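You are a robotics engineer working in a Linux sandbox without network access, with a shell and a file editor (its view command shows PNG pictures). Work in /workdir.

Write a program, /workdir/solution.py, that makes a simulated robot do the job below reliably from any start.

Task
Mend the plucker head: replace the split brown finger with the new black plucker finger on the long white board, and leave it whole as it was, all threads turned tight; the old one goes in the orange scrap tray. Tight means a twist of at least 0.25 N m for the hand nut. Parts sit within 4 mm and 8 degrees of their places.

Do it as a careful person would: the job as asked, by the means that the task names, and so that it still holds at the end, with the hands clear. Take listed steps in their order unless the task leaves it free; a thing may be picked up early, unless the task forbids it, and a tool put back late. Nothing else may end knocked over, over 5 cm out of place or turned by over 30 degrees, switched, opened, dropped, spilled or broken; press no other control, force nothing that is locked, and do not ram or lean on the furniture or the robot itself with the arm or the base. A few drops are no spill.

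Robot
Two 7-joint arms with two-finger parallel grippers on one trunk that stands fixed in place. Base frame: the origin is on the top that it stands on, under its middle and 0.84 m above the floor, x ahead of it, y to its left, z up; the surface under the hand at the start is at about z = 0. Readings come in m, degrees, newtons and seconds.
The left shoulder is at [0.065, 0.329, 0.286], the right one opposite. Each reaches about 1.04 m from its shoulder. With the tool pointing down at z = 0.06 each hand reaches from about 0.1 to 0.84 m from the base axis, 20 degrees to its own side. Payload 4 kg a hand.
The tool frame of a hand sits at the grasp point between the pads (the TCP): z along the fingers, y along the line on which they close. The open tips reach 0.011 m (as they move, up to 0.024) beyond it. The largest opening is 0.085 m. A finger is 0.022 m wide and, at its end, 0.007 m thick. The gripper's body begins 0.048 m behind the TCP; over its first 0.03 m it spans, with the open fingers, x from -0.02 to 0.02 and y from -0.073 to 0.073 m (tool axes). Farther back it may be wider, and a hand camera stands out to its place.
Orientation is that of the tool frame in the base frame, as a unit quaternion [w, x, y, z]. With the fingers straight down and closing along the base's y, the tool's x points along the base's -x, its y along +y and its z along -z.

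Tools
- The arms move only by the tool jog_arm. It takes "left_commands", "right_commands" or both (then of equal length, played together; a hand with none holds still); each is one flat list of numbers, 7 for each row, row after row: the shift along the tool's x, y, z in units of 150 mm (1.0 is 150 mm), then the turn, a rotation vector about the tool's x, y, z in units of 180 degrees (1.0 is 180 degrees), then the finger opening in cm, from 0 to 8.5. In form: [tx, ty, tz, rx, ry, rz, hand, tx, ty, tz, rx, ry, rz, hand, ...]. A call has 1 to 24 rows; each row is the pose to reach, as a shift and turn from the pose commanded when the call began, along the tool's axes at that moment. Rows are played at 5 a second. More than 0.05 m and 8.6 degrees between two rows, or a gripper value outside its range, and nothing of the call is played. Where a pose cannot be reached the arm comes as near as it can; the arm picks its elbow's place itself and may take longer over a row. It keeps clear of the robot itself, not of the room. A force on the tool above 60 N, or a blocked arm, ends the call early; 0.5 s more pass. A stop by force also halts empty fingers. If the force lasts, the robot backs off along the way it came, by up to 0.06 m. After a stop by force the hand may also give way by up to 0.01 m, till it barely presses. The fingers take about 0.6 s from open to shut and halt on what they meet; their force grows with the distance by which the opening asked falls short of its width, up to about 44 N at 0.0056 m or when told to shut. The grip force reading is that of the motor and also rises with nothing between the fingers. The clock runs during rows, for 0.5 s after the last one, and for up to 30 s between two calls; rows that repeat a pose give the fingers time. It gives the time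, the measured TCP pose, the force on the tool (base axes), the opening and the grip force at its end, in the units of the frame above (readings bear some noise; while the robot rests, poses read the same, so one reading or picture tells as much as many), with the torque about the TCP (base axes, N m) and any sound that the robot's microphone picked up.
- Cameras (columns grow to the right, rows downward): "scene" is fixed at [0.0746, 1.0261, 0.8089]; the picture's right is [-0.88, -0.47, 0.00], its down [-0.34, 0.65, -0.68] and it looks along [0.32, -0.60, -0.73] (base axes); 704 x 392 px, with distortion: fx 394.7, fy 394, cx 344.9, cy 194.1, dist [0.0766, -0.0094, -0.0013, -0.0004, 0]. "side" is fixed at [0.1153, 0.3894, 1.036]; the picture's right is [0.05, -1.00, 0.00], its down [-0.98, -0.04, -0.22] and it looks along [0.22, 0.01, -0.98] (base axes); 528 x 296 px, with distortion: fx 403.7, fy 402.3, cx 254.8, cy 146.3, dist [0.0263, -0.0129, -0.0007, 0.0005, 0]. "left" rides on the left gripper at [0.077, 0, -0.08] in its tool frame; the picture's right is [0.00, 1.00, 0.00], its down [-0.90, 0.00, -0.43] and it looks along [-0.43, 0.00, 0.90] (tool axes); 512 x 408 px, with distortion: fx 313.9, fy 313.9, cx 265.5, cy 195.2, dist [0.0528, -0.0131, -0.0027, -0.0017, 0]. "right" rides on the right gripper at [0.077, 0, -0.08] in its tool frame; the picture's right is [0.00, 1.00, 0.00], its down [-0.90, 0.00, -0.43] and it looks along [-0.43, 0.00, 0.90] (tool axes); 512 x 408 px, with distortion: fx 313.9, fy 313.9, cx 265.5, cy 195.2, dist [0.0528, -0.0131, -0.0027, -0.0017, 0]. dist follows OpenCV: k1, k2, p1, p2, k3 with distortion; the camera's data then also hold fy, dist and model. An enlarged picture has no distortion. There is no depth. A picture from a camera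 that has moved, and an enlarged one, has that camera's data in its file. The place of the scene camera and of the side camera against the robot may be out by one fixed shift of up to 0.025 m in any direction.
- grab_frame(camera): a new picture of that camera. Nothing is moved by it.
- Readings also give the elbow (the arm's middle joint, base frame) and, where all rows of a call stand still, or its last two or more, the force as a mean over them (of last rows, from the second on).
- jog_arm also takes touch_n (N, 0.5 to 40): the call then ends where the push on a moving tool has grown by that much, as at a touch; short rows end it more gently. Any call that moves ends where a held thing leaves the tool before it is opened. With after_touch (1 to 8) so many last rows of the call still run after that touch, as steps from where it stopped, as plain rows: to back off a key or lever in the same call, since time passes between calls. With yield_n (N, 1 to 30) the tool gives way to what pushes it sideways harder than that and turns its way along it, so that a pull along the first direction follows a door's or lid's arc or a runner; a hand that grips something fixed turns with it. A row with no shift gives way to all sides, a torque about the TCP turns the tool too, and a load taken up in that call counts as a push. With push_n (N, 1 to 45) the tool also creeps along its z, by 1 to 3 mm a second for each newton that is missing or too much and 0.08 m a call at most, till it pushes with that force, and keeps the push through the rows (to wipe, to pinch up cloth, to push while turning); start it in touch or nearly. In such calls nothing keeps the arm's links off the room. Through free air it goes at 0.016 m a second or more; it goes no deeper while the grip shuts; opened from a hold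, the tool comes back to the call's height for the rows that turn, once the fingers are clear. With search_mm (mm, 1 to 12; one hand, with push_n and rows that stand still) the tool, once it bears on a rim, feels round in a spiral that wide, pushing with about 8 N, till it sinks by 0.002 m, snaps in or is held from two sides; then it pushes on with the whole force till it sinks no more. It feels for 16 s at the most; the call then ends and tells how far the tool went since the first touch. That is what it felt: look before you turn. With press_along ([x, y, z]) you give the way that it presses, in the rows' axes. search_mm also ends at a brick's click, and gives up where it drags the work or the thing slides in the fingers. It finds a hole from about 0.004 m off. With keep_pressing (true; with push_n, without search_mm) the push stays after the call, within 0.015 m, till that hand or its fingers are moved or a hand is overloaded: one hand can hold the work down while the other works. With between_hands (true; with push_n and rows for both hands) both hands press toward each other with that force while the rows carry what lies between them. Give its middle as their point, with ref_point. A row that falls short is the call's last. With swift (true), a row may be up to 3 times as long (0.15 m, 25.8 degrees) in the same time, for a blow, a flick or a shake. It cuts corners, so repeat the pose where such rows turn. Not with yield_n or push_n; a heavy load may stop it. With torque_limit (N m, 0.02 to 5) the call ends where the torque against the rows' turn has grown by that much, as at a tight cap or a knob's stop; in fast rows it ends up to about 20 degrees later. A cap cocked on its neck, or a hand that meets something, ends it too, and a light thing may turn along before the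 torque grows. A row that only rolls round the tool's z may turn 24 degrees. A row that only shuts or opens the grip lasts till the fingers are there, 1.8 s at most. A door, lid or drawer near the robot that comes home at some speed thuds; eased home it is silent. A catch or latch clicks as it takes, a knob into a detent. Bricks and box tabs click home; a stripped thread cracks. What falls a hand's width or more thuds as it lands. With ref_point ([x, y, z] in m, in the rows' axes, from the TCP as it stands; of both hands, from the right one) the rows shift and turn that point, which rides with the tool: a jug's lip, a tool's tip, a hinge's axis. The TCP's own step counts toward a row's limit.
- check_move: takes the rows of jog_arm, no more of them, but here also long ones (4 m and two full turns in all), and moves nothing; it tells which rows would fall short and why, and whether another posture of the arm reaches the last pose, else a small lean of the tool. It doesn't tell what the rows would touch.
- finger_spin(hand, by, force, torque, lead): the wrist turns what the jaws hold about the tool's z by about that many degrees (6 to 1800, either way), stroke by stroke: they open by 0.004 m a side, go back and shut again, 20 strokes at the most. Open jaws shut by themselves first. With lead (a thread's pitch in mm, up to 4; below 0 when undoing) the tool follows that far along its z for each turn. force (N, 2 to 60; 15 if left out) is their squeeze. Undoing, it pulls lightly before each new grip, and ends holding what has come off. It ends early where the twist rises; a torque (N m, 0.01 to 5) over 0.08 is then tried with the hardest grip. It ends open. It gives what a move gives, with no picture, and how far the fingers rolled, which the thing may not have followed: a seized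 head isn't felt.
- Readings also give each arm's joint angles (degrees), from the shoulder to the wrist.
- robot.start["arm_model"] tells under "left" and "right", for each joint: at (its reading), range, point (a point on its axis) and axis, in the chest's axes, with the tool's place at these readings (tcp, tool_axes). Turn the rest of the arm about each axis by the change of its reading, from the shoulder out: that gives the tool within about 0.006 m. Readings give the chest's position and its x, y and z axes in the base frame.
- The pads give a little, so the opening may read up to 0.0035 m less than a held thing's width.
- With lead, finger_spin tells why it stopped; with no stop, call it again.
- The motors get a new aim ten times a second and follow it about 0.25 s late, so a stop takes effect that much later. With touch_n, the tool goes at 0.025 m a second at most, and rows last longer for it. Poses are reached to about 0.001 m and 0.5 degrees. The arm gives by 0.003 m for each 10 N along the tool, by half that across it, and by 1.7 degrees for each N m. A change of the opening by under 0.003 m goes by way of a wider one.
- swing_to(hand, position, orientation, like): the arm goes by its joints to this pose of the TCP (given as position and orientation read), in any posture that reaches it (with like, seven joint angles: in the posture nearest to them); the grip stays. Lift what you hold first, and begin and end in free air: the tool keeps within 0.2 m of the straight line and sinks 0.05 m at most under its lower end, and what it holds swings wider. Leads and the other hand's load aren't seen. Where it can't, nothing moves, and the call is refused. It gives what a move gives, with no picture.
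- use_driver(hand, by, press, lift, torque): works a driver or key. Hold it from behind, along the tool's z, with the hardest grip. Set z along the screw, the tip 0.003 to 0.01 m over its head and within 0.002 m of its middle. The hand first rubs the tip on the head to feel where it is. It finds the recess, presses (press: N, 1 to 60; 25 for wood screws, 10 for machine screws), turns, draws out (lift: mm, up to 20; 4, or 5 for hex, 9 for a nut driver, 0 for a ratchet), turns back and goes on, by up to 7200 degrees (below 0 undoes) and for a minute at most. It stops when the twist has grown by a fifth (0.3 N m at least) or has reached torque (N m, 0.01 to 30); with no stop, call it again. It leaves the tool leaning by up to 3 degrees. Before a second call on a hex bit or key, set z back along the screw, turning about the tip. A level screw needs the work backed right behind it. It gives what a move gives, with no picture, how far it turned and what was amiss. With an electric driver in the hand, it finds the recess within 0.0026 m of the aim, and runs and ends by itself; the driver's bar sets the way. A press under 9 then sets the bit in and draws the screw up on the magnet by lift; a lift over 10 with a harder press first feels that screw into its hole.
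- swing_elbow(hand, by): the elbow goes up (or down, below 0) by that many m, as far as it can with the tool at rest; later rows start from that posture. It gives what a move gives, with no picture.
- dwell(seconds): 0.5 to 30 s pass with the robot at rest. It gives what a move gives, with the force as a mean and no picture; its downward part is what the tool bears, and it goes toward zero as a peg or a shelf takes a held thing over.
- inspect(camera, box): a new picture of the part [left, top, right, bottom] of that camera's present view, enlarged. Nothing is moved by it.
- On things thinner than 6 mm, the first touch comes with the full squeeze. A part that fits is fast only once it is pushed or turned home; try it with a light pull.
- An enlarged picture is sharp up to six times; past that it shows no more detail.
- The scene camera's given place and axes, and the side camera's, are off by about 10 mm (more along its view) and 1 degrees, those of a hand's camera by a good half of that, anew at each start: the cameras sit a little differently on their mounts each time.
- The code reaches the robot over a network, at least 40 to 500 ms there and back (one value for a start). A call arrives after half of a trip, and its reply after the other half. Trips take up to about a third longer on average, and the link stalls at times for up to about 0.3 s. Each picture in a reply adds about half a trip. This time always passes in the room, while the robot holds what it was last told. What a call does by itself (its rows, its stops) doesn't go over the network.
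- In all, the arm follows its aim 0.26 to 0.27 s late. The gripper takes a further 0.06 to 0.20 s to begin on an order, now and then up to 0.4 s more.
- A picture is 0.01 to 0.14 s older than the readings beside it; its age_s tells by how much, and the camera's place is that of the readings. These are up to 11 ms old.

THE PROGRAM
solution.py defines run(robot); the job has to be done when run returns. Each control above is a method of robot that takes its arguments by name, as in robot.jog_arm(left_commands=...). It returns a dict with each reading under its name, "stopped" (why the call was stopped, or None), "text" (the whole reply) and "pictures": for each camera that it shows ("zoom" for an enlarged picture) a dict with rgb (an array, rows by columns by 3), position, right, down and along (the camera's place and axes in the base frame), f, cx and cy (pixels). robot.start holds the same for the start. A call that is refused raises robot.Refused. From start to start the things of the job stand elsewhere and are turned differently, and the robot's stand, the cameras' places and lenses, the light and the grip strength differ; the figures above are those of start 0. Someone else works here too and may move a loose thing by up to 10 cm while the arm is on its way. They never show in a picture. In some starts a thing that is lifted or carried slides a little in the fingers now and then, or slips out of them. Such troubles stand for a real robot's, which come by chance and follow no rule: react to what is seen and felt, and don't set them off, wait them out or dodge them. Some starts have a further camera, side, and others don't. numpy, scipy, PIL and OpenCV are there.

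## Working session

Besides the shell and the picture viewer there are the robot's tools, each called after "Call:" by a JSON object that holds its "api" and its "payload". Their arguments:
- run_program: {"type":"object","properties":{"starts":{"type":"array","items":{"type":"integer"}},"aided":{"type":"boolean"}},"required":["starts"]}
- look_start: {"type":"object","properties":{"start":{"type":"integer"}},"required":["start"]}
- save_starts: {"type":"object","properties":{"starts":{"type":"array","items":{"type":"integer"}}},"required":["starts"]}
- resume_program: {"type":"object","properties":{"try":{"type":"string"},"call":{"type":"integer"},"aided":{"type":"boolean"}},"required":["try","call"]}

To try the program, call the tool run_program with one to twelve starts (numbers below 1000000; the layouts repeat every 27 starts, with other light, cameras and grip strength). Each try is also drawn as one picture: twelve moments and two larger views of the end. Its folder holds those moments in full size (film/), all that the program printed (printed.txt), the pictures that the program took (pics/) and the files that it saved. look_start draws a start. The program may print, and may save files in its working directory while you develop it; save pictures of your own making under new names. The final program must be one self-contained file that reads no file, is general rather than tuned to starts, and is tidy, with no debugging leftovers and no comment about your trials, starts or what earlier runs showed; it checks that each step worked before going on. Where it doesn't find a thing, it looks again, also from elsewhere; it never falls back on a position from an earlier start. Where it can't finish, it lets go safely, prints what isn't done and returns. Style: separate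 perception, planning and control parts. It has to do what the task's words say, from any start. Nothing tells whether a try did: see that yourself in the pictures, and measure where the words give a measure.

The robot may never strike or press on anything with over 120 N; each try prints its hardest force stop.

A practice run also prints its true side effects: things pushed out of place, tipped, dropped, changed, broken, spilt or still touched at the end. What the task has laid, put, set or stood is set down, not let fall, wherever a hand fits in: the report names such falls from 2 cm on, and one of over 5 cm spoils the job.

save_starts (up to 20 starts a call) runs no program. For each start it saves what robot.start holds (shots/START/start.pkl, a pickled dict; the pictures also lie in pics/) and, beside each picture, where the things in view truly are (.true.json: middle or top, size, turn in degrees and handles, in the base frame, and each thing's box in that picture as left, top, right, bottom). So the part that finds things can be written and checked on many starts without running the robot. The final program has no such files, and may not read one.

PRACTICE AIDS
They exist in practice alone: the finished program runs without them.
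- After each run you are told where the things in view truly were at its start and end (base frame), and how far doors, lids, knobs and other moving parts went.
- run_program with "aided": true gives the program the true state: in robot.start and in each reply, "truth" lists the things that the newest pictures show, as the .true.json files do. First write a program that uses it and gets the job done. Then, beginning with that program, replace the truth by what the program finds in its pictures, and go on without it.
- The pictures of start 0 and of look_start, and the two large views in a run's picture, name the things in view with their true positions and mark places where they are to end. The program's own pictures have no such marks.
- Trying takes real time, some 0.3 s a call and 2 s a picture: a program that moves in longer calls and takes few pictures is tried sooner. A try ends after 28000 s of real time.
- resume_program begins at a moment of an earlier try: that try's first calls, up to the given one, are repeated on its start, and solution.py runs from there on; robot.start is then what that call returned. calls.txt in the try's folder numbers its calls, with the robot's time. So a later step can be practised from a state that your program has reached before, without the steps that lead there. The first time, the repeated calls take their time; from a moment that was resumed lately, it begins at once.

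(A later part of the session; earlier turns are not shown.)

```bash
cd /workdir; mkdir -p tmp; cat > summ.py <<'E'
import pickle, json, glob, numpy as np, sys
from PIL import Image, ImageDraw
for s in range(27):
    d=pickle.load(open(f'shots/{s}/start.pkl','rb'))
    th={}
    for f in glob.glob(f'shots/{s}/pics/*.true.json'):
        for t in json.load(open(f))['things']:
            th[(t['name'],tuple(t.get('centre',t.get('top',[]))))]=t
    print('---',s,list(d['pictures']),d['left_position'],d['right_position'],d['chest position'], d['left_orientation'])
    nb=0
    for (n,c),t in sorted(th.items()):
        if n=='black plucker finger' and abs(t['foot_top_z'][0]-0.029)<0.003: nb+=1; continue
        print('   ',n,c,t.get('size'),t.get('yaw'),t.get('foot_top_z'))
    print('    nb',nb)
E
python3 summ.py
```

```text
--- 0 ['scene', 'right', 'left', 'side'] [0.3736, 0.3951, 0.3703] [0.3693, 0.0716, 0.3426] [-0.0, 0.0001, 0.2856] [0.001, 0.0, 1.0, 0.0]
    black plucker finger (0.299, 0.186, 0.049) [0.026, 0.026, 0.07] -97.0 [0.014, 0.084]
    finger plate (0.37, 0.33, 0.069) [0.184, 0.184, 0.04] -90.0 [0.049, 0.089]
    hand nut (0.37, 0.33, 0.1) [0.042, 0.04, 0.022] -90.0 [0.089, 0.111]
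    measuring jug (0.51, -0.07, 0.073) [0.173, 0.12, 0.145] -90.0 [0.0, 0.145]
    plucker hub (0.37, 0.33, 0.061) [0.19, 0.19, 0.093] -90.0 [0.014, 0.107]
    plucker scrap (0.34, 0.77, 0.018) [0.164, 0.124] -90.0 None
    spice jar (0.58, 0.37, 0.54) [0.043, 0.043, 0.1] -90.0 [0.49, 0.59]
    split brown finger (0.307, 0.356, 0.064) [0.026, 0.026, 0.07] -90.0 [0.029, 0.099]
    spray bottle trigger (0.613, 0.07, 0.225) None None None
    nb 7
--- 1 ['scene', 'right', 'left', 'side'] [0.1633, 0.6572, 0.3547] [0.3747, 0.0349, 0.3113] [-0.0001, -0.0001, 0.2858] [0.0, 0.0, 1.0, 0.0]
    black plucker finger (0.477, 0.182, 0.049) [0.026, 0.026, 0.07] 72.0 [0.014, 0.084]
    finger plate (0.37, 0.33, 0.069) [0.184, 0.184, 0.04] -90.0 [0.049, 0.089]
    food box (0.58, 0.0, 0.52) [0.162, 0.09, 0.061] -90.0 [0.49, 0.551]
    hand nut (0.37, 0.33, 0.1) [0.042, 0.04, 0.022] -90.0 [0.089, 0.111]
    lid (0.58, 0.0, 0.549) [0.17, 0.098, 0.017] -90.0 [0.541, 0.558]
    measuring jug (0.51, -0.07, 0.073) [0.173, 0.12, 0.145] -90.0 [0.0, 0.145]
    plucker scrap (0.34, 0.77, 0.018) [0.164, 0.124] -90.0 None
    split brown finger (0.307, 0.356, 0.064) [0.026, 0.026, 0.07] -90.0 [0.029, 0.099]
    spray bottle trigger (0.613, 0.07, 0.225) None None None
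    nb 7
--- 2 ['scene', 'right', 'left', 'side'] [0.3707, 0.3975, 0.3661] [0.373, 0.0492, 0.3101] [-0.0001, -0.0001, 0.286] [0.0, 0.0, 1.0, 0.0]
    black plucker finger (0.299, 0.181, 0.049) [0.026, 0.026, 0.07] 40.0 [0.014, 0.084]
    finger plate (0.37, 0.33, 0.069) [0.184, 0.184, 0.04] -90.0 [0.049, 0.089]
    hand nut (0.37, 0.33, 0.1) [0.042, 0.04, 0.022] -90.0 [0.089, 0.111]
    measuring jug (0.51, -0.07, 0.073) [0.173, 0.12, 0.145] -90.0 [0.0, 0.145]
    plucker scrap (0.34, 0.77, 0.018) [0.164, 0.124] -90.0 None
    spice jar (0.58, 0.27, 0.54) [0.043, 0.043, 0.1] -90.0 [0.49, 0.59]
    spice jar (0.58, 0.37, 0.54) [0.043, 0.043, 0.1] -90.0 [0.49, 0.59]
    split brown finger (0.307, 0.356, 0.064) [0.026, 0.026, 0.07] -90.0 [0.029, 0.099]
    spray bottle trigger (0.613, 0.07, 0.225) None None None
    nb 7
--- 3 ['scene', 'right', 'left', 'side'] [0.3406, 0.5066, 0.3701] [0.3757, 0.0173, 0.2924] [-0.0, -0.0001, 0.2857] [0.0, 0.0, 1.0, 0.0]
    black plucker finger (0.414, 0.153, 0.049) [0.026, 0.026, 0.07] 100.0 [0.014, 0.084]
    finger plate (0.37, 0.33, 0.069) [0.184, 0.184, 0.04] -90.0 [0.049, 0.089]
    food box (0.58, 0.0, 0.52) [0.162, 0.09, 0.061] -90.0 [0.49, 0.551]
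    hand nut (0.37, 0.33, 0.1) [0.042, 0.04, 0.022] -90.0 [0.089, 0.111]
    lid (0.58, 0.0, 0.549) [0.17, 0.098, 0.017] -90.0 [0.541, 0.558]
    measuring jug (0.51, -0.07, 0.073) [0.173, 0.12, 0.145] -90.0 [0.0, 0.145]
    plucker scrap (0.34, 0.77, 0.018) [0.164, 0.124] -90.0 None
    spice jar (0.58, 0.37, 0.54) [0.043, 0.043, 0.1] -90.0 [0.49, 0.59]
    split brown finger (0.307, 0.356, 0.064) [0.026, 0.026, 0.07] -90.0 [0.029, 0.099]
    nb 7
--- 4 ['scene', 'right', 'left', 'side'] [0.3543, 0.5421, 0.3703] [0.3692, 0.0709, 0.3133] [0.0003, -0.0, 0.2859] [0.0, 0.0, 1.0, 0.0]
    black plucker finger (0.463, 0.184, 0.049) [0.026, 0.026, 0.07] -96.0 [0.014, 0.084]
    finger plate (0.37, 0.33, 0.069) [0.184, 0.184, 0.04] -90.0 [0.049, 0.089]
    food box (0.58, 0.0, 0.52) [0.162, 0.09, 0.061] -90.0 [0.49, 0.551]
    hand nut (0.37, 0.33, 0.1) [0.042, 0.04, 0.022] -90.0 [0.089, 0.111]
    lid (0.58, 0.0, 0.549) [0.17, 0.098, 0.017] -90.0 [0.541, 0.558]
    measuring jug (0.51, -0.07, 0.073) [0.173, 0.12, 0.145] -90.0 [0.0, 0.145]
    plucker scrap (0.34, 0.77, 0.018) [0.164, 0.124] -90.0 None
    split brown finger (0.307, 0.356, 0.064) [0.026, 0.026, 0.07] -90.0 [0.029, 0.099]
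    spray bottle trigger (0.613, 0.07, 0.225) None None None
    nb 7
--- 5 ['scene', 'right', 'left', 'side'] [0.3643, 0.4032, 0.3706] [0.376, 0.015, 0.3352] [0.0001, -0.0002, 0.2859] [0.0, 0.0, 1.0, 0.0]
    black plucker finger (0.429, 0.091, 0.049) [0.026, 0.026, 0.07] -129.0 [0.014, 0.084]
    finger plate (0.37, 0.33, 0.069) [0.184, 0.184, 0.04] -90.0 [0.049, 0.089]
    food box (0.58, 0.0, 0.52) [0.162, 0.09, 0.061] -90.0 [0.49, 0.551]
    hand nut (0.37, 0.33, 0.1) [0.042, 0.04, 0.022] -90.0 [0.089, 0.111]
    lid (0.58, 0.0, 0.549) [0.17, 0.098, 0.017] -90.0 [0.541, 0.558]
    plucker scrap (0.34, 0.77, 0.018) [0.164, 0.124] -90.0 None
    spice jar (0.58, 0.37, 0.54) [0.043, 0.043, 0.1] -90.0 [0.49, 0.59]
    split brown finger (0.307, 0.356, 0.064) [0.026, 0.026, 0.07] -90.0 [0.029, 0.099]
    spray bottle trigger (0.613, 0.07, 0.225) None None None
    nb 7
--- 6 ['scene', 'right', 'left', 'side'] [0.3438, 0.4209, 0.3702] [0.372, 0.0554, 0.3233] [-0.0, -0.0001, 0.2859] [0.0, 0.0, 1.0, 0.0]
    black plucker finger (0.299, 0.185, 0.049) [0.026, 0.026, 0.07] 93.0 [0.014, 0.084]
    finger plate (0.37, 0.33, 0.069) [0.184, 0.184, 0.04] -90.0 [0.049, 0.089]
    hand nut (0.37, 0.33, 0.1) [0.042, 0.04, 0.022] -90.0 [0.089, 0.111]
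    measuring jug (0.51, -0.07, 0.073) [0.173, 0.12, 0.145] -90.0 [0.0, 0.145]
    plucker hub (0.37, 0.33, 0.061) [0.19, 0.19, 0.093] -90.0 [0.014, 0.107]
    plucker scrap (0.34, 0.77, 0.018) [0.164, 0.124] -90.0 None
    split brown finger (0.307, 0.356, 0.064) [0.026, 0.026, 0.07] -90.0 [0.029, 0.099]
    spray bottle (0.65, 0.07, 0.135) [0.111, 0.058, 0.27] 0.0 [0.0, 0.27]
    spray bottle trigger (0.613, 0.07, 0.225) None None None
    nb 7
--- 7 ['scene', 'right', 'left', 'side'] [0.3677, 0.4005, 0.3703] [0.3734, 0.0462, 0.299] [0.0, -0.0, 0.2859] [0.001, 0.0, 1.0, 0.0]
    black plucker finger (0.229, 0.341, 0.049) [0.026, 0.026, 0.07] -92.0 [0.014, 0.084]
    finger plate (0.37, 0.33, 0.069) [0.184, 0.184, 0.04] -90.0 [0.049, 0.089]
    hand nut (0.37, 0.33, 0.1) [0.042, 0.04, 0.022] -90.0 [0.089, 0.111]
    measuring jug (0.51, -0.07, 0.073) [0.173, 0.12, 0.145] -90.0 [0.0, 0.145]
    plucker scrap (0.34, 0.77, 0.018) [0.164, 0.124] -90.0 None
    spice jar (0.58, 0.27, 0.54) [0.043, 0.043, 0.1] -90.0 [0.49, 0.59]
    spice jar (0.58, 0.37, 0.54) [0.043, 0.043, 0.1] -90.0 [0.49, 0.59]
    split brown finger (0.307, 0.356, 0.064) [0.026, 0.026, 0.07] -90.0 [0.029, 0.099]
    spray bottle (0.65, 0.07, 0.135) [0.111, 0.058, 0.27] 0.0 [0.0, 0.27]
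    nb 7
--- 8 ['scene', 'right', 'left', 'side'] [0.3736, 0.3948, 0.3682] [0.3692, 0.0735, 0.2752] [0.0, -0.0, 0.2858] [0.0, 0.0, 1.0, 0.0]
    black plucker finger (0.42, 0.096, 0.049) [0.026, 0.026, 0.07] -18.0 [0.014, 0.084]
    finger plate (0.37, 0.33, 0.069) [0.184, 0.184, 0.04] -90.0 [0.049, 0.089]
    hand nut (0.37, 0.33, 0.1) [0.042, 0.04, 0.022] -90.0 [0.089, 0.111]
    measuring jug (0.51, -0.07, 0.073) [0.173, 0.12, 0.145] -90.0 [0.0, 0.145]
    plucker scrap (0.34, 0.77, 0.018) [0.164, 0.124] -90.0 None
    spice jar (0.58, 0.27, 0.54) [0.043, 0.043, 0.1] -90.0 [0.49, 0.59]
    split brown finger (0.307, 0.356, 0.064) [0.026, 0.026, 0.07] -90.0 [0.029, 0.099]
    spray bottle (0.65, 0.07, 0.135) [0.111, 0.058, 0.27] 0.0 [0.0, 0.27]
    spray bottle trigger (0.613, 0.07, 0.225) None None None
    nb 7
--- 9 ['scene', 'right', 'left', 'side'] [0.3313, 0.4308, 0.37] [0.3704, 0.0657, 0.2404] [-0.0001, 0.0001, 0.2857] [0.0, 0.0, 1.0, 0.0]
    black plucker finger (0.286, 0.132, 0.049) [0.026, 0.026, 0.07] -159.0 [0.014, 0.084]
    finger plate (0.37, 0.33, 0.069) [0.184, 0.184, 0.04] -90.0 [0.049, 0.089]
    hand nut (0.37, 0.33, 0.1) [0.042, 0.04, 0.022] -90.0 [0.089, 0.111]
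    measuring jug (0.51, -0.07, 0.073) [0.173, 0.12, 0.145] -90.0 [0.0, 0.145]
    plucker scrap (0.34, 0.77, 0.018) [0.164, 0.124] -90.0 None
    spice jar (0.58, 0.37, 0.54) [0.043, 0.043, 0.1] -90.0 [0.49, 0.59]
    split brown finger (0.307, 0.356, 0.064) [0.026, 0.026, 0.07] -90.0 [0.029, 0.099]
    spray bottle (0.65, 0.07, 0.135) [0.111, 0.058, 0.27] 0.0 [0.0, 0.27]
    spray bottle trigger (0.613, 0.07, 0.225) None None None
    nb 7
--- 10 ['scene', 'right', 'left', 'side'] [0.3526, 0.463, 0.3703] [0.376, 0.0079, 0.3201] [0.0002, 0.0001, 0.2859] [0.0, 0.0, 1.0, 0.0]
    black plucker finger (0.432, 0.136, 0.049) [0.026, 0.026, 0.07] -125.0 [0.014, 0.084]
    finger plate (0.37, 0.33, 0.069) [0.184, 0.184, 0.04] -90.0 [0.049, 0.089]
    hand nut (0.37, 0.33, 0.1) [0.042, 0.04, 0.022] -90.0 [0.089, 0.111]
    measuring jug (0.51, -0.07, 0.073) [0.173, 0.12, 0.145] -90.0 [0.0, 0.145]
    plucker scrap (0.34, 0.77, 0.018) [0.164, 0.124] -90.0 None
    spice jar (0.58, 0.27, 0.54) [0.043, 0.043, 0.1] -90.0 [0.49, 0.59]
    split brown finger (0.307, 0.356, 0.064) [0.026, 0.026, 0.07] -90.0 [0.029, 0.099]
    spray bottle trigger (0.613, 0.07, 0.225) None None None
    tomato (0.36, -0.19, 0.03) [0.066, 0.066, 0.051] 40.0 [0.004, 0.056]
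    nb 7
--- 11 ['scene', 'right', 'left', 'side'] [0.3578, 0.5149, 0.3447] [0.3713, 0.0615, 0.2997] [0.0, -0.0002, 0.2857] [0.0, 0.0, 1.0, 0.0]
    black plucker finger (0.537, 0.167, 0.01) [0.026, 0.026, 0.07] -99.0 [-0.013, 0.033]
    finger plate (0.37, 0.33, 0.069) [0.184, 0.184, 0.04] -90.0 [0.049, 0.089]
    food box (0.58, 0.0, 0.52) [0.162, 0.09, 0.061] -90.0 [0.49, 0.551]
    hand nut (0.37, 0.33, 0.1) [0.042, 0.04, 0.022] -90.0 [0.089, 0.111]
    lid (0.58, 0.0, 0.549) [0.17, 0.098, 0.017] -90.0 [0.541, 0.558]
    measuring jug (0.51, -0.07, 0.073) [0.173, 0.12, 0.145] -90.0 [0.0, 0.145]
    plucker scrap (0.34, 0.77, 0.018) [0.164, 0.124] -90.0 None
    spice jar (0.58, 0.37, 0.54) [0.043, 0.043, 0.1] -90.0 [0.49, 0.59]
    split brown finger (0.307, 0.356, 0.064) [0.026, 0.026, 0.07] -90.0 [0.029, 0.099]
    nb 7
--- 12 ['scene', 'right', 'left', 'side'] [0.3766, 0.3919, 0.3702] [0.3749, 0.0299, 0.2977] [0.0001, -0.0002, 0.2858] [0.0, 0.0, 1.0, 0.0]
    black plucker finger (0.451, 0.172, 0.049) [0.026, 0.026, 0.07] -131.0 [0.014, 0.084]
    finger plate (0.37, 0.33, 0.069) [0.184, 0.184, 0.04] -90.0 [0.049, 0.089]
    food box (0.58, 0.0, 0.52) [0.162, 0.09, 0.061] -90.0 [0.49, 0.551]
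    hand nut (0.37, 0.33, 0.1) [0.042, 0.04, 0.022] -90.0 [0.089, 0.111]
    lid (0.66, -0.1, 0.228) [0.032, 0.032, 0.018] -90.0 [0.219, 0.237]
    measuring jug (0.51, -0.07, 0.073) [0.173, 0.12, 0.145] -90.0 [0.0, 0.145]
    plucker scrap (0.34, 0.77, 0.018) [0.164, 0.124] -90.0 None
    split brown finger (0.307, 0.356, 0.064) [0.026, 0.026, 0.07] -90.0 [0.029, 0.099]
    spray bottle trigger (0.613, 0.07, 0.225) None None None
    nb 7
--- 13 ['scene', 'right', 'left', 'side'] [0.3773, 0.391, 0.3311] [0.3757, 0.0185, 0.293] [-0.0, -0.0001, 0.2859] [0.0, 0.0, 1.0, 0.0]
    black plucker finger (0.299, 0.165, 0.049) [0.026, 0.026, 0.07] 98.0 [0.014, 0.084]
    finger plate (0.37, 0.33, 0.069) [0.184, 0.184, 0.04] -90.0 [0.049, 0.089]
    food box (0.58, 0.0, 0.52) [0.162, 0.09, 0.061] -90.0 [0.49, 0.551]
    hand nut (0.37, 0.33, 0.1) [0.042, 0.04, 0.022] -90.0 [0.089, 0.111]
    measuring jug (0.51, -0.07, 0.073) [0.173, 0.12, 0.145] -90.0 [0.0, 0.145]
    plucker hub (0.37, 0.33, 0.061) [0.19, 0.19, 0.093] -90.0 [0.014, 0.107]
    plucker scrap (0.34, 0.77, 0.018) [0.164, 0.124] -90.0 None
    spice jar (0.58, 0.37, 0.54) [0.043, 0.043, 0.1] -90.0 [0.49, 0.59]
    split brown finger (0.307, 0.356, 0.064) [0.026, 0.026, 0.07] -90.0 [0.029, 0.099]
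    nb 7
--- 14 ['scene', 'right', 'left', 'side'] [0.3504, 0.5201, 0.3702] [0.3702, 0.0676, 0.3341] [-0.0, 0.0001, 0.2859] [0.0, 0.0, 1.0, 0.0]
    black plucker finger (0.451, 0.205, 0.049) [0.026, 0.026, 0.07] -117.0 [0.014, 0.084]
    finger plate (0.37, 0.33, 0.069) [0.184, 0.184, 0.04] -90.0 [0.049, 0.089]
    hand nut (0.37, 0.33, 0.1) [0.042, 0.04, 0.022] -90.0 [0.089, 0.111]
    lid (0.58, 0.37, 0.585) [0.039, 0.039, 0.018] -90.0 [0.576, 0.594]
    measuring jug (0.51, -0.07, 0.073) [0.173, 0.12, 0.145] -90.0 [0.0, 0.145]
    plucker scrap (0.34, 0.77, 0.018) [0.164, 0.124] -90.0 None
    spice jar (0.58, 0.37, 0.54) [0.043, 0.043, 0.1] -90.0 [0.49, 0.59]
    split brown finger (0.307, 0.356, 0.064) [0.026, 0.026, 0.07] -90.0 [0.029, 0.099]
    spray bottle trigger (0.613, 0.07, 0.225) None None None
    nb 7
--- 15 ['scene', 'right', 'left', 'side'] [0.3492, 0.5416, 0.3703] [0.3761, 0.0119, 0.2741] [-0.0001, -0.0001, 0.286] [0.0, 0.0, 1.0, 0.0]
    black plucker finger (0.228, 0.343, 0.049) [0.026, 0.026, 0.07] -11.0 [0.014, 0.084]
    finger plate (0.37, 0.33, 0.069) [0.184, 0.184, 0.04] -90.0 [0.049, 0.089]
    hand nut (0.37, 0.33, 0.1) [0.042, 0.04, 0.022] -90.0 [0.089, 0.111]
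    lid (0.66, -0.1, 0.228) [0.032, 0.032, 0.018] -90.0 [0.219, 0.237]
    measuring jug (0.51, -0.07, 0.073) [0.173, 0.12, 0.145] -90.0 [0.0, 0.145]
    plucker scrap (0.34, 0.77, 0.018) [0.164, 0.124] -90.0 None
    split brown finger (0.307, 0.356, 0.064) [0.026, 0.026, 0.07] -90.0 [0.029, 0.099]
    spray bottle trigger (0.613, 0.07, 0.225) None None None
    tomato (0.36, -0.19, 0.03) [0.066, 0.066, 0.051] 40.0 [0.004, 0.056]
    nb 7
--- 16 ['scene', 'right', 'left', 'side'] [0.3594, 0.4078, 0.3703] [0.3742, 0.0403, 0.3605] [-0.0001, 0.0, 0.2857] [0.0, 0.0, 1.0, 0.0]
    black plucker finger (0.425, 0.19, 0.049) [0.026, 0.026, 0.07] 164.0 [0.014, 0.084]
    finger plate (0.37, 0.33, 0.069) [0.184, 0.184, 0.04] -90.0 [0.049, 0.089]
    food box (0.58, 0.0, 0.52) [0.162, 0.09, 0.061] -90.0 [0.49, 0.551]
    hand nut (0.37, 0.33, 0.1) [0.042, 0.04, 0.022] -90.0 [0.089, 0.111]
    measuring jug (0.51, -0.07, 0.073) [0.173, 0.12, 0.145] -90.0 [0.0, 0.145]
    plucker scrap (0.34, 0.77, 0.018) [0.164, 0.124] -90.0 None
    spice jar (0.58, 0.27, 0.54) [0.043, 0.043, 0.1] -90.0 [0.49, 0.59]
    split brown finger (0.307, 0.356, 0.064) [0.026, 0.026, 0.07] -90.0 [0.029, 0.099]
    spray bottle trigger (0.613, 0.07, 0.225) None None None
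    nb 7
--- 17 ['scene', 'right', 'left', 'side'] [0.3478, 0.4174, 0.3703] [0.373, 0.0492, 0.3329] [0.0001, -0.0001, 0.2858] [0.0, 0.0, 1.0, 0.0]
    black plucker finger (0.455, 0.112, 0.049) [0.026, 0.026, 0.07] -154.0 [0.014, 0.084]
    finger plate (0.37, 0.33, 0.069) [0.184, 0.184, 0.04] -90.0 [0.049, 0.089]
    hand nut (0.37, 0.33, 0.1) [0.042, 0.04, 0.022] -90.0 [0.089, 0.111]
    measuring jug (0.51, -0.07, 0.073) [0.173, 0.12, 0.145] -90.0 [0.0, 0.145]
    plucker scrap (0.34, 0.77, 0.018) [0.164, 0.124] -90.0 None
    spice jar (0.58, 0.27, 0.54) [0.043, 0.043, 0.1] -90.0 [0.49, 0.59]
    spice jar (0.58, 0.37, 0.54) [0.043, 0.043, 0.1] -90.0 [0.49, 0.59]
    split brown finger (0.307, 0.356, 0.064) [0.026, 0.026, 0.07] -90.0 [0.029, 0.099]
    spray bottle trigger (0.613, 0.07, 0.225) None None None
    nb 7
--- 18 ['scene', 'right', 'left', 'side'] [0.1647, 0.6538, 0.3577] [0.3746, 0.0363, 0.3571] [0.0, 0.0001, 0.2858] [0.0, 0.0, 1.0, 0.0]
    black plucker finger (0.538, 0.183, 0.011) [0.026, 0.026, 0.07] -159.0 [-0.007, 0.029]
    finger plate (0.37, 0.33, 0.069) [0.184, 0.184, 0.04] -90.0 [0.049, 0.089]
    food box (0.58, 0.0, 0.52) [0.162, 0.09, 0.061] -90.0 [0.49, 0.551]
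    hand nut (0.37, 0.33, 0.1) [0.042, 0.04, 0.022] -90.0 [0.089, 0.111]
    lid (0.58, 0.0, 0.549) [0.17, 0.098, 0.017] -90.0 [0.541, 0.558]
    measuring jug (0.51, -0.07, 0.073) [0.173, 0.12, 0.145] -90.0 [0.0, 0.145]
    plucker scrap (0.34, 0.77, 0.018) [0.164, 0.124] -90.0 None
    split brown finger (0.307, 0.356, 0.064) [0.026, 0.026, 0.07] -90.0 [0.029, 0.099]
    spray bottle trigger (0.613, 0.07, 0.225) None None None
    nb 7
--- 19 ['scene', 'right', 'left', 'side'] [0.3538, 0.5174, 0.3705] [0.376, 0.011, 0.3519] [0.0001, 0.0002, 0.2857] [0.0, 0.0, 1.0, 0.0]
    black plucker finger (0.417, 0.468, 0.049) [0.026, 0.026, 0.07] -129.0 [0.014, 0.084]
    dish rack (0.568, 0.74, 0.553) [0.42, 0.32, 0.125] -90.0 [0.49, 0.615]
    finger plate (0.37, 0.33, 0.069) [0.184, 0.184, 0.04] -90.0 [0.049, 0.089]
    hand nut (0.37, 0.33, 0.1) [0.042, 0.04, 0.022] -90.0 [0.089, 0.111]
    lid (0.66, -0.1, 0.228) [0.032, 0.032, 0.018] -90.0 [0.219, 0.237]
    measuring jug (0.51, -0.07, 0.073) [0.173, 0.12, 0.145] -90.0 [0.0, 0.145]
    plucker scrap (0.34, 0.77, 0.018) [0.164, 0.124] -90.0 None
    split brown finger (0.307, 0.356, 0.064) [0.026, 0.026, 0.07] -90.0 [0.029, 0.099]
    spray bottle trigger (0.613, 0.07, 0.225) None None None
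    nb 7
--- 20 ['scene', 'right', 'left', 'side'] [0.3398, 0.4243, 0.3639] [0.3753, 0.0246, 0.3352] [0.0001, -0.0, 0.2857] [0.0, 0.0, 1.0, 0.0]
    black plucker finger (0.247, 0.202, 0.049) [0.026, 0.026, 0.07] 1.0 [0.014, 0.084]
    finger plate (0.37, 0.33, 0.069) [0.184, 0.184, 0.04] -90.0 [0.049, 0.089]
    hand nut (0.37, 0.33, 0.1) [0.042, 0.04, 0.022] -90.0 [0.089, 0.111]
    measuring jug (0.51, -0.07, 0.073) [0.173, 0.12, 0.145] -90.0 [0.0, 0.145]
    plucker scrap (0.34, 0.77, 0.018) [0.164, 0.124] -90.0 None
    spice jar (0.58, 0.27, 0.54) [0.043, 0.043, 0.1] -90.0 [0.49, 0.59]
    spice jar (0.58, 0.37, 0.54) [0.043, 0.043, 0.1] -90.0 [0.49, 0.59]
    split brown finger (0.307, 0.356, 0.064) [0.026, 0.026, 0.07] -90.0 [0.029, 0.099]
    spray bottle trigger (0.613, 0.07, 0.225) None None None
    nb 7
--- 21 ['scene', 'right', 'left', 'side'] [0.3663, 0.4544, 0.3703] [0.3724, 0.0559, 0.2918] [0.0001, -0.0001, 0.2856] [0.0, 0.0, 1.0, 0.0]
    black plucker finger (0.456, 0.18, 0.049) [0.026, 0.026, 0.07] 135.0 [0.014, 0.084]
    finger plate (0.37, 0.33, 0.069) [0.184, 0.184, 0.04] -90.0 [0.049, 0.089]
    hand nut (0.37, 0.33, 0.1) [0.042, 0.04, 0.022] -90.0 [0.089, 0.111]
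    measuring jug (0.51, -0.07, 0.073) [0.173, 0.12, 0.145] -90.0 [0.0, 0.145]
    plucker scrap (0.34, 0.77, 0.018) [0.164, 0.124] -90.0 None
    split brown finger (0.307, 0.356, 0.064) [0.026, 0.026, 0.07] -90.0 [0.029, 0.099]
    spray bottle (0.65, 0.07, 0.135) [0.111, 0.058, 0.27] 0.0 [0.0, 0.27]
    spray bottle trigger (0.613, 0.07, 0.225) None None None
    tomato (0.36, -0.19, 0.03) [0.066, 0.066, 0.051] 40.0 [0.004, 0.056]
    nb 7
--- 22 ['scene', 'right', 'left', 'side'] [0.3555, 0.4114, 0.2876] [0.3741, 0.0419, 0.3151] [0.0001, 0.0002, 0.286] [0.001, 0.0, 1.0, 0.0]
    black plucker finger (0.218, 0.397, 0.049) [0.026, 0.026, 0.07] -52.0 [0.014, 0.084]
    finger plate (0.37, 0.33, 0.069) [0.184, 0.184, 0.04] -90.0 [0.049, 0.089]
    hand nut (0.37, 0.33, 0.1) [0.042, 0.04, 0.022] -90.0 [0.089, 0.111]
    long white board (0.33, 0.47, 0.014) [0.88, 0.3, 0.028] -90.0 [0.0, 0.028]
    measuring jug (0.51, -0.07, 0.073) [0.173, 0.12, 0.145] -90.0 [0.0, 0.145]
    plucker hub (0.37, 0.33, 0.061) [0.19, 0.19, 0.093] -90.0 [0.014, 0.107]
    plucker scrap (0.34, 0.77, 0.018) [0.164, 0.124] -90.0 None
    split brown finger (0.307, 0.356, 0.064) [0.026, 0.026, 0.07] -90.0 [0.029, 0.099]
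    spray bottle trigger (0.613, 0.07, 0.225) None None None
    nb 7
--- 23 ['scene', 'right', 'left', 'side'] [0.3529, 0.5103, 0.3634] [0.375, 0.0317, 0.3387] [-0.0, -0.0001, 0.2858] [0.0, 0.0, 1.0, 0.0]
    black plucker finger (0.274, 0.163, 0.049) [0.026, 0.026, 0.07] 179.0 [0.014, 0.084]
    finger plate (0.37, 0.33, 0.069) [0.184, 0.184, 0.04] -90.0 [0.049, 0.089]
    food box (0.58, 0.0, 0.52) [0.162, 0.09, 0.061] -90.0 [0.49, 0.551]
    hand nut (0.37, 0.33, 0.1) [0.042, 0.04, 0.022] -90.0 [0.089, 0.111]
    lid (0.58, 0.0, 0.549) [0.17, 0.098, 0.017] -90.0 [0.541, 0.558]
    measuring jug (0.51, -0.07, 0.073) [0.173, 0.12, 0.145] -90.0 [0.0, 0.145]
    plucker scrap (0.34, 0.77, 0.018) [0.164, 0.124] -90.0 None
    split brown finger (0.307, 0.356, 0.064) [0.026, 0.026, 0.07] -90.0 [0.029, 0.099]
    spray bottle trigger (0.613, 0.07, 0.225) None None None
    nb 7
--- 24 ['scene', 'right', 'left', 'side'] [0.3371, 0.4259, 0.3622] [0.3718, 0.057, 0.2656] [-0.0, -0.0, 0.2858] [0.0, 0.0, 1.0, 0.0]
    black plucker finger (0.264, 0.192, 0.049) [0.026, 0.026, 0.07] -85.0 [0.014, 0.084]
    finger plate (0.37, 0.33, 0.069) [0.184, 0.184, 0.04] -90.0 [0.049, 0.089]
    hand nut (0.37, 0.33, 0.1) [0.042, 0.04, 0.022] -90.0 [0.089, 0.111]
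    measuring jug (0.51, -0.07, 0.073) [0.173, 0.12, 0.145] -90.0 [0.0, 0.145]
    plucker scrap (0.34, 0.77, 0.018) [0.164, 0.124] -90.0 None
    spice jar (0.58, 0.37, 0.54) [0.043, 0.043, 0.1] -90.0 [0.49, 0.59]
    split brown finger (0.307, 0.356, 0.064) [0.026, 0.026, 0.07] -90.0 [0.029, 0.099]
    spray bottle (0.65, 0.07, 0.135) [0.111, 0.058, 0.27] 0.0 [0.0, 0.27]
    spray bottle trigger (0.613, 0.07, 0.225) None None None
    nb 7
--- 25 ['scene', 'right', 'left', 'side'] [0.3394, 0.5272, 0.3701] [0.3695, 0.0719, 0.3156] [-0.0001, -0.0, 0.2859] [0.0, 0.0, 1.0, 0.0]
    black plucker finger (0.219, 0.318, 0.049) [0.026, 0.026, 0.07] -135.0 [0.014, 0.084]
    finger plate (0.37, 0.33, 0.069) [0.184, 0.184, 0.04] -90.0 [0.049, 0.089]
    food box (0.58, 0.0, 0.52) [0.162, 0.09, 0.061] -90.0 [0.49, 0.551]
    hand nut (0.37, 0.33, 0.1) [0.042, 0.04, 0.022] -90.0 [0.089, 0.111]
    lid (0.58, 0.0, 0.549) [0.17, 0.098, 0.017] -90.0 [0.541, 0.558]
    measuring jug (0.51, -0.07, 0.073) [0.173, 0.12, 0.145] -90.0 [0.0, 0.145]
    plucker scrap (0.34, 0.77, 0.018) [0.164, 0.124] -90.0 None
    split brown finger (0.307, 0.356, 0.064) [0.026, 0.026, 0.07] -90.0 [0.029, 0.099]
    spray bottle trigger (0.613, 0.07, 0.225) None None None
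    nb 7
--- 26 ['scene', 'right', 'left', 'side'] [0.3579, 0.5149, 0.2968] [0.3692, 0.0721, 0.3551] [0.0, 0.0001, 0.2858] [0.0, 0.0, 1.0, 0.0]
    black plucker finger (0.273, 0.454, 0.049) [0.026, 0.026, 0.07] 174.0 [0.014, 0.084]
    finger plate (0.37, 0.33, 0.069) [0.184, 0.184, 0.04] -90.0 [0.049, 0.089]
    food box (0.58, 0.0, 0.52) [0.162, 0.09, 0.061] -90.0 [0.49, 0.551]
    hand nut (0.37, 0.33, 0.1) [0.042, 0.04, 0.022] -90.0 [0.089, 0.111]
    lid (0.58, 0.0, 0.549) [0.17, 0.098, 0.017] -90.0 [0.541, 0.558]
    long white board (0.33, 0.47, 0.014) [0.88, 0.3, 0.028] -90.0 [0.0, 0.028]
    plucker scrap (0.34, 0.77, 0.018) [0.164, 0.124] -90.0 None
    split brown finger (0.307, 0.356, 0.064) [0.026, 0.026, 0.07] -90.0 [0.029, 0.099]
    spray bottle trigger (0.613, 0.07, 0.225) None None None
    nb 7
```

```bash
cd /workdir; cat > mont.py <<'E'
import pickle, numpy as np, sys
from PIL import Image, ImageDraw
cam=sys.argv[1]; ss=[int(a) for a in sys.argv[3:]]; cols=3
ims=[]
for s in ss:
    d=pickle.load(open(f'shots/{s}/start.pkl','rb'))
    if cam not in d['pictures']: continue
    im=Image.fromarray(d['pictures'][cam]['rgb']); ImageDraw.Draw(im).text((4,4),str(s),fill=(255,0,0)); ims.append(im)
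w,h=max(i.size[0] for i in ims),max(i.size[1] for i in ims)
M=Image.new('RGB',(w*cols,h*((len(ims)+cols-1)//cols)))
for i,im in enumerate(ims): M.paste(im,((i%cols)*w,(i//cols)*h))
M.save(sys.argv[2])
E
python3 mont.py scene tmp/m1.png 0 1 2 3 4 5 6 7 8; python3 mont.py left tmp/m2.png 0 1 2 3 4 5 6 7 8
```

```text
(no output)
```

View /workdir/tmp/m1.png

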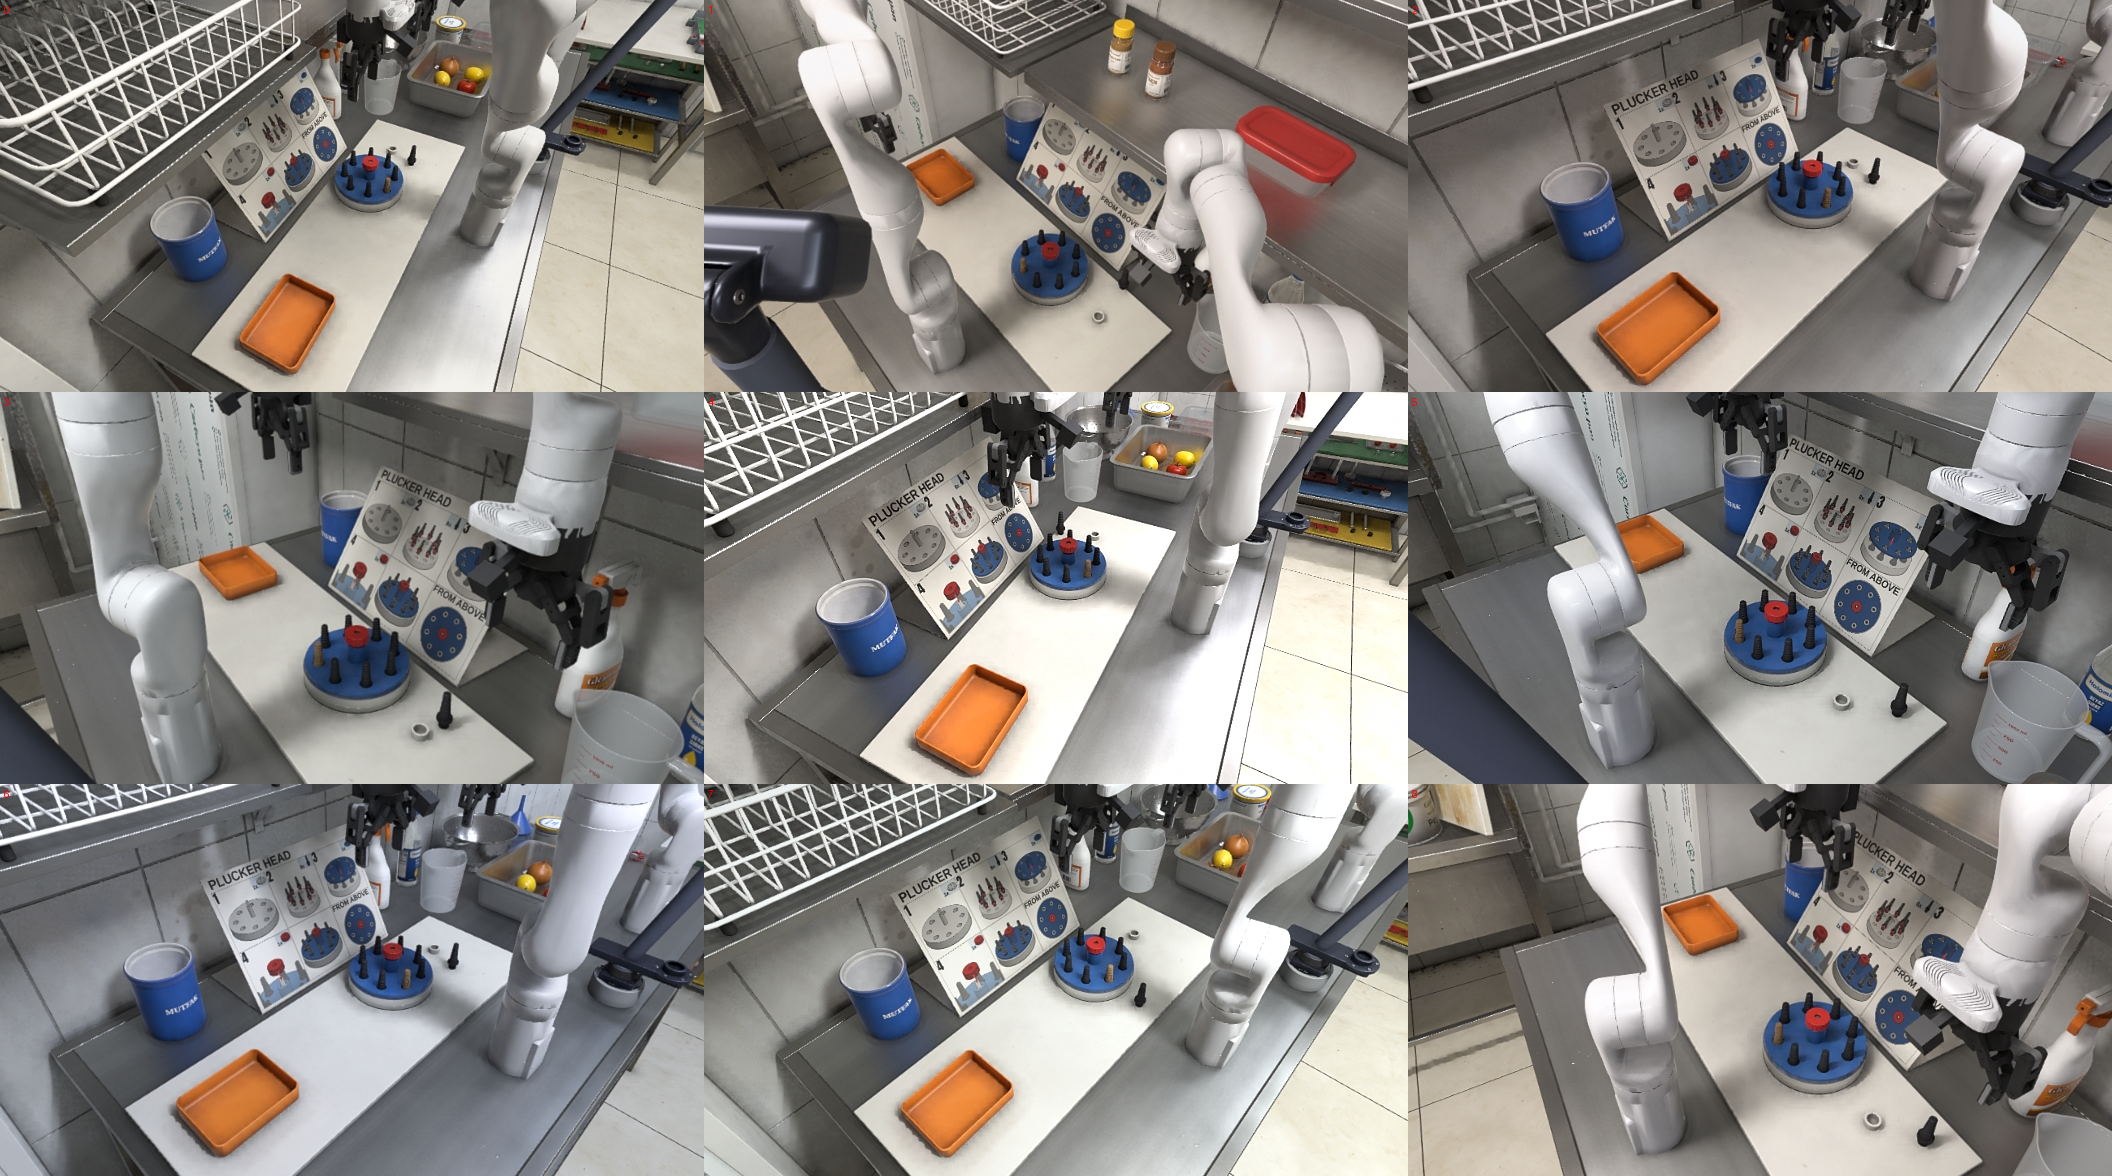

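View /workdir/tmp/m2.png

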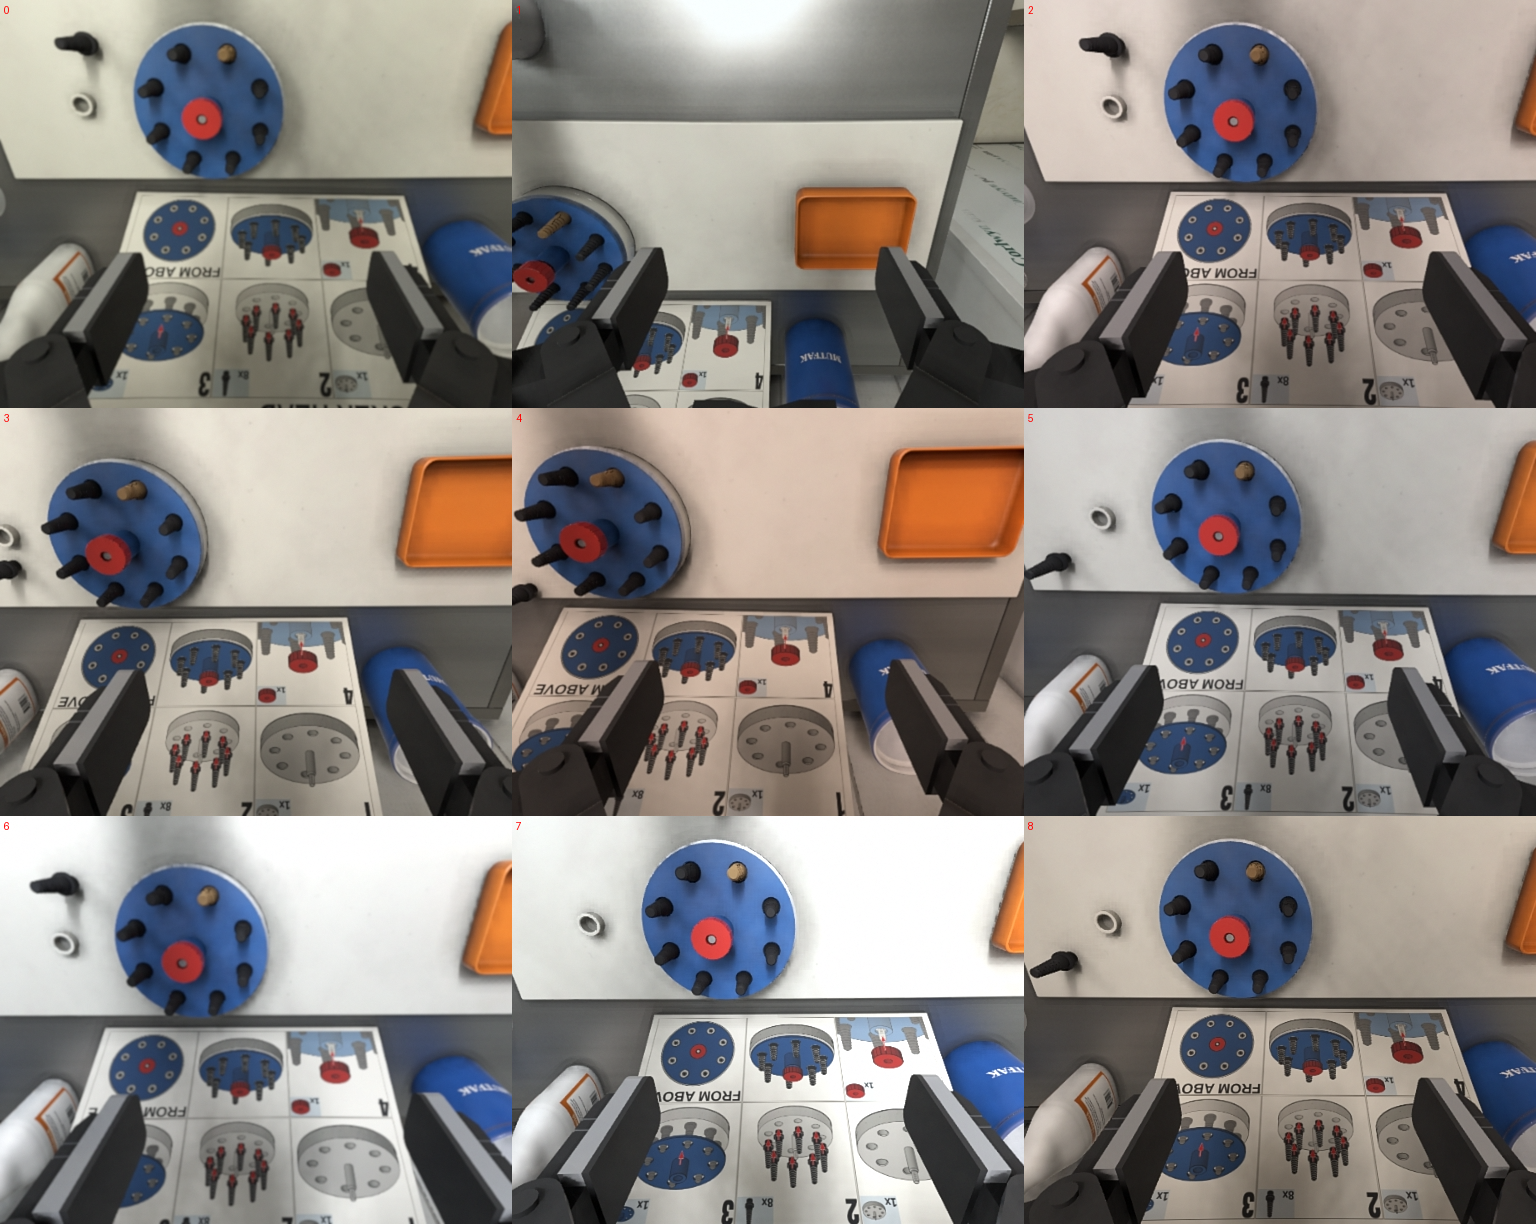

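```bash
cd /workdir; python3 - <<'E'
import pickle, json, glob
from PIL import Image
ims=[]
for s in (11,18):
    d=pickle.load(open(f'shots/{s}/start.pkl','rb'))
    for f in glob.glob(f'shots/{s}/pics/*.true.json'):
        for t in json.load(open(f))['things']:
            if t['name']=='black plucker finger' and t['centre'][2]<0.05: print(s,f,t)
    ims.append([Image.fromarray(d['pictures'][c]['rgb']) for c in ('scene','side','left','right')])
M=Image.new('RGB',(704+528+512+512,816))
for r,row in enumerate(ims):
    x=0
    for im in row: M.paste(im,(x,r*408)); x+=im.size[0]
M.save('tmp/m3.png')
E
python3 mont.py side tmp/m4.png 0 1 2 3 4 5 6 7 8 9 10 11
```

```text
11 shots/11/pics/000_side.true.json {'name': 'black plucker finger', 'centre': [0.537, 0.167, 0.01], 'size': [0.026, 0.026, 0.07], 'yaw': -99.0, 'tilt': 98, 'foot_top_z': [-0.013, 0.033], 'box': [363, 201, 381, 216]}
11 shots/11/pics/000_scene.true.json {'name': 'black plucker finger', 'centre': [0.537, 0.167, 0.01], 'size': [0.026, 0.026, 0.07], 'yaw': -99.0, 'tilt': 98, 'foot_top_z': [-0.013, 0.033], 'box': [322, 131, 343, 141]}
11 shots/11/pics/000_right.true.json {'name': 'black plucker finger', 'centre': [0.537, 0.167, 0.01], 'size': [0.026, 0.026, 0.07], 'yaw': -99.0, 'tilt': 98, 'foot_top_z': [-0.013, 0.033], 'box': [340, 213, 361, 258]}
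11 shots/11/pics/000_left.true.json {'name': 'black plucker finger', 'centre': [0.537, 0.167, 0.01], 'size': [0.026, 0.026, 0.07], 'yaw': -99.0, 'tilt': 98, 'foot_top_z': [-0.013, 0.033], 'box': [11, 211, 43, 253]}
18 shots/18/pics/000_side.true.json {'name': 'black plucker finger', 'centre': [0.538, 0.183, 0.011], 'size': [0.026, 0.026, 0.07], 'yaw': -159.0, 'tilt': 98, 'foot_top_z': [-0.007, 0.029], 'box': [358, 140, 366, 158]}
18 shots/18/pics/000_scene.true.json {'name': 'black plucker finger', 'centre': [0.538, 0.183, 0.011], 'size': [0.026, 0.026, 0.07], 'yaw': -159.0, 'tilt': 98, 'foot_top_z': [-0.007, 0.029], 'box': [447, 261, 469, 290]}
18 shots/18/pics/000_right.true.json {'name': 'black plucker finger', 'centre': [0.538, 0.183, 0.011], 'size': [0.026, 0.026, 0.07], 'yaw': -159.0, 'tilt': 98, 'foot_top_z': [-0.007, 0.029], 'box': [354, 198, 372, 238]}
18 shots/18/pics/000_left.true.json {'name': 'black plucker finger', 'centre': [0.538, 0.183, 0.011], 'size': [0.026, 0.026, 0.07], 'yaw': -159.0, 'tilt': 98, 'foot_top_z': [-0.007, 0.029], 'box': [-9, 300, 7, 325]}
```

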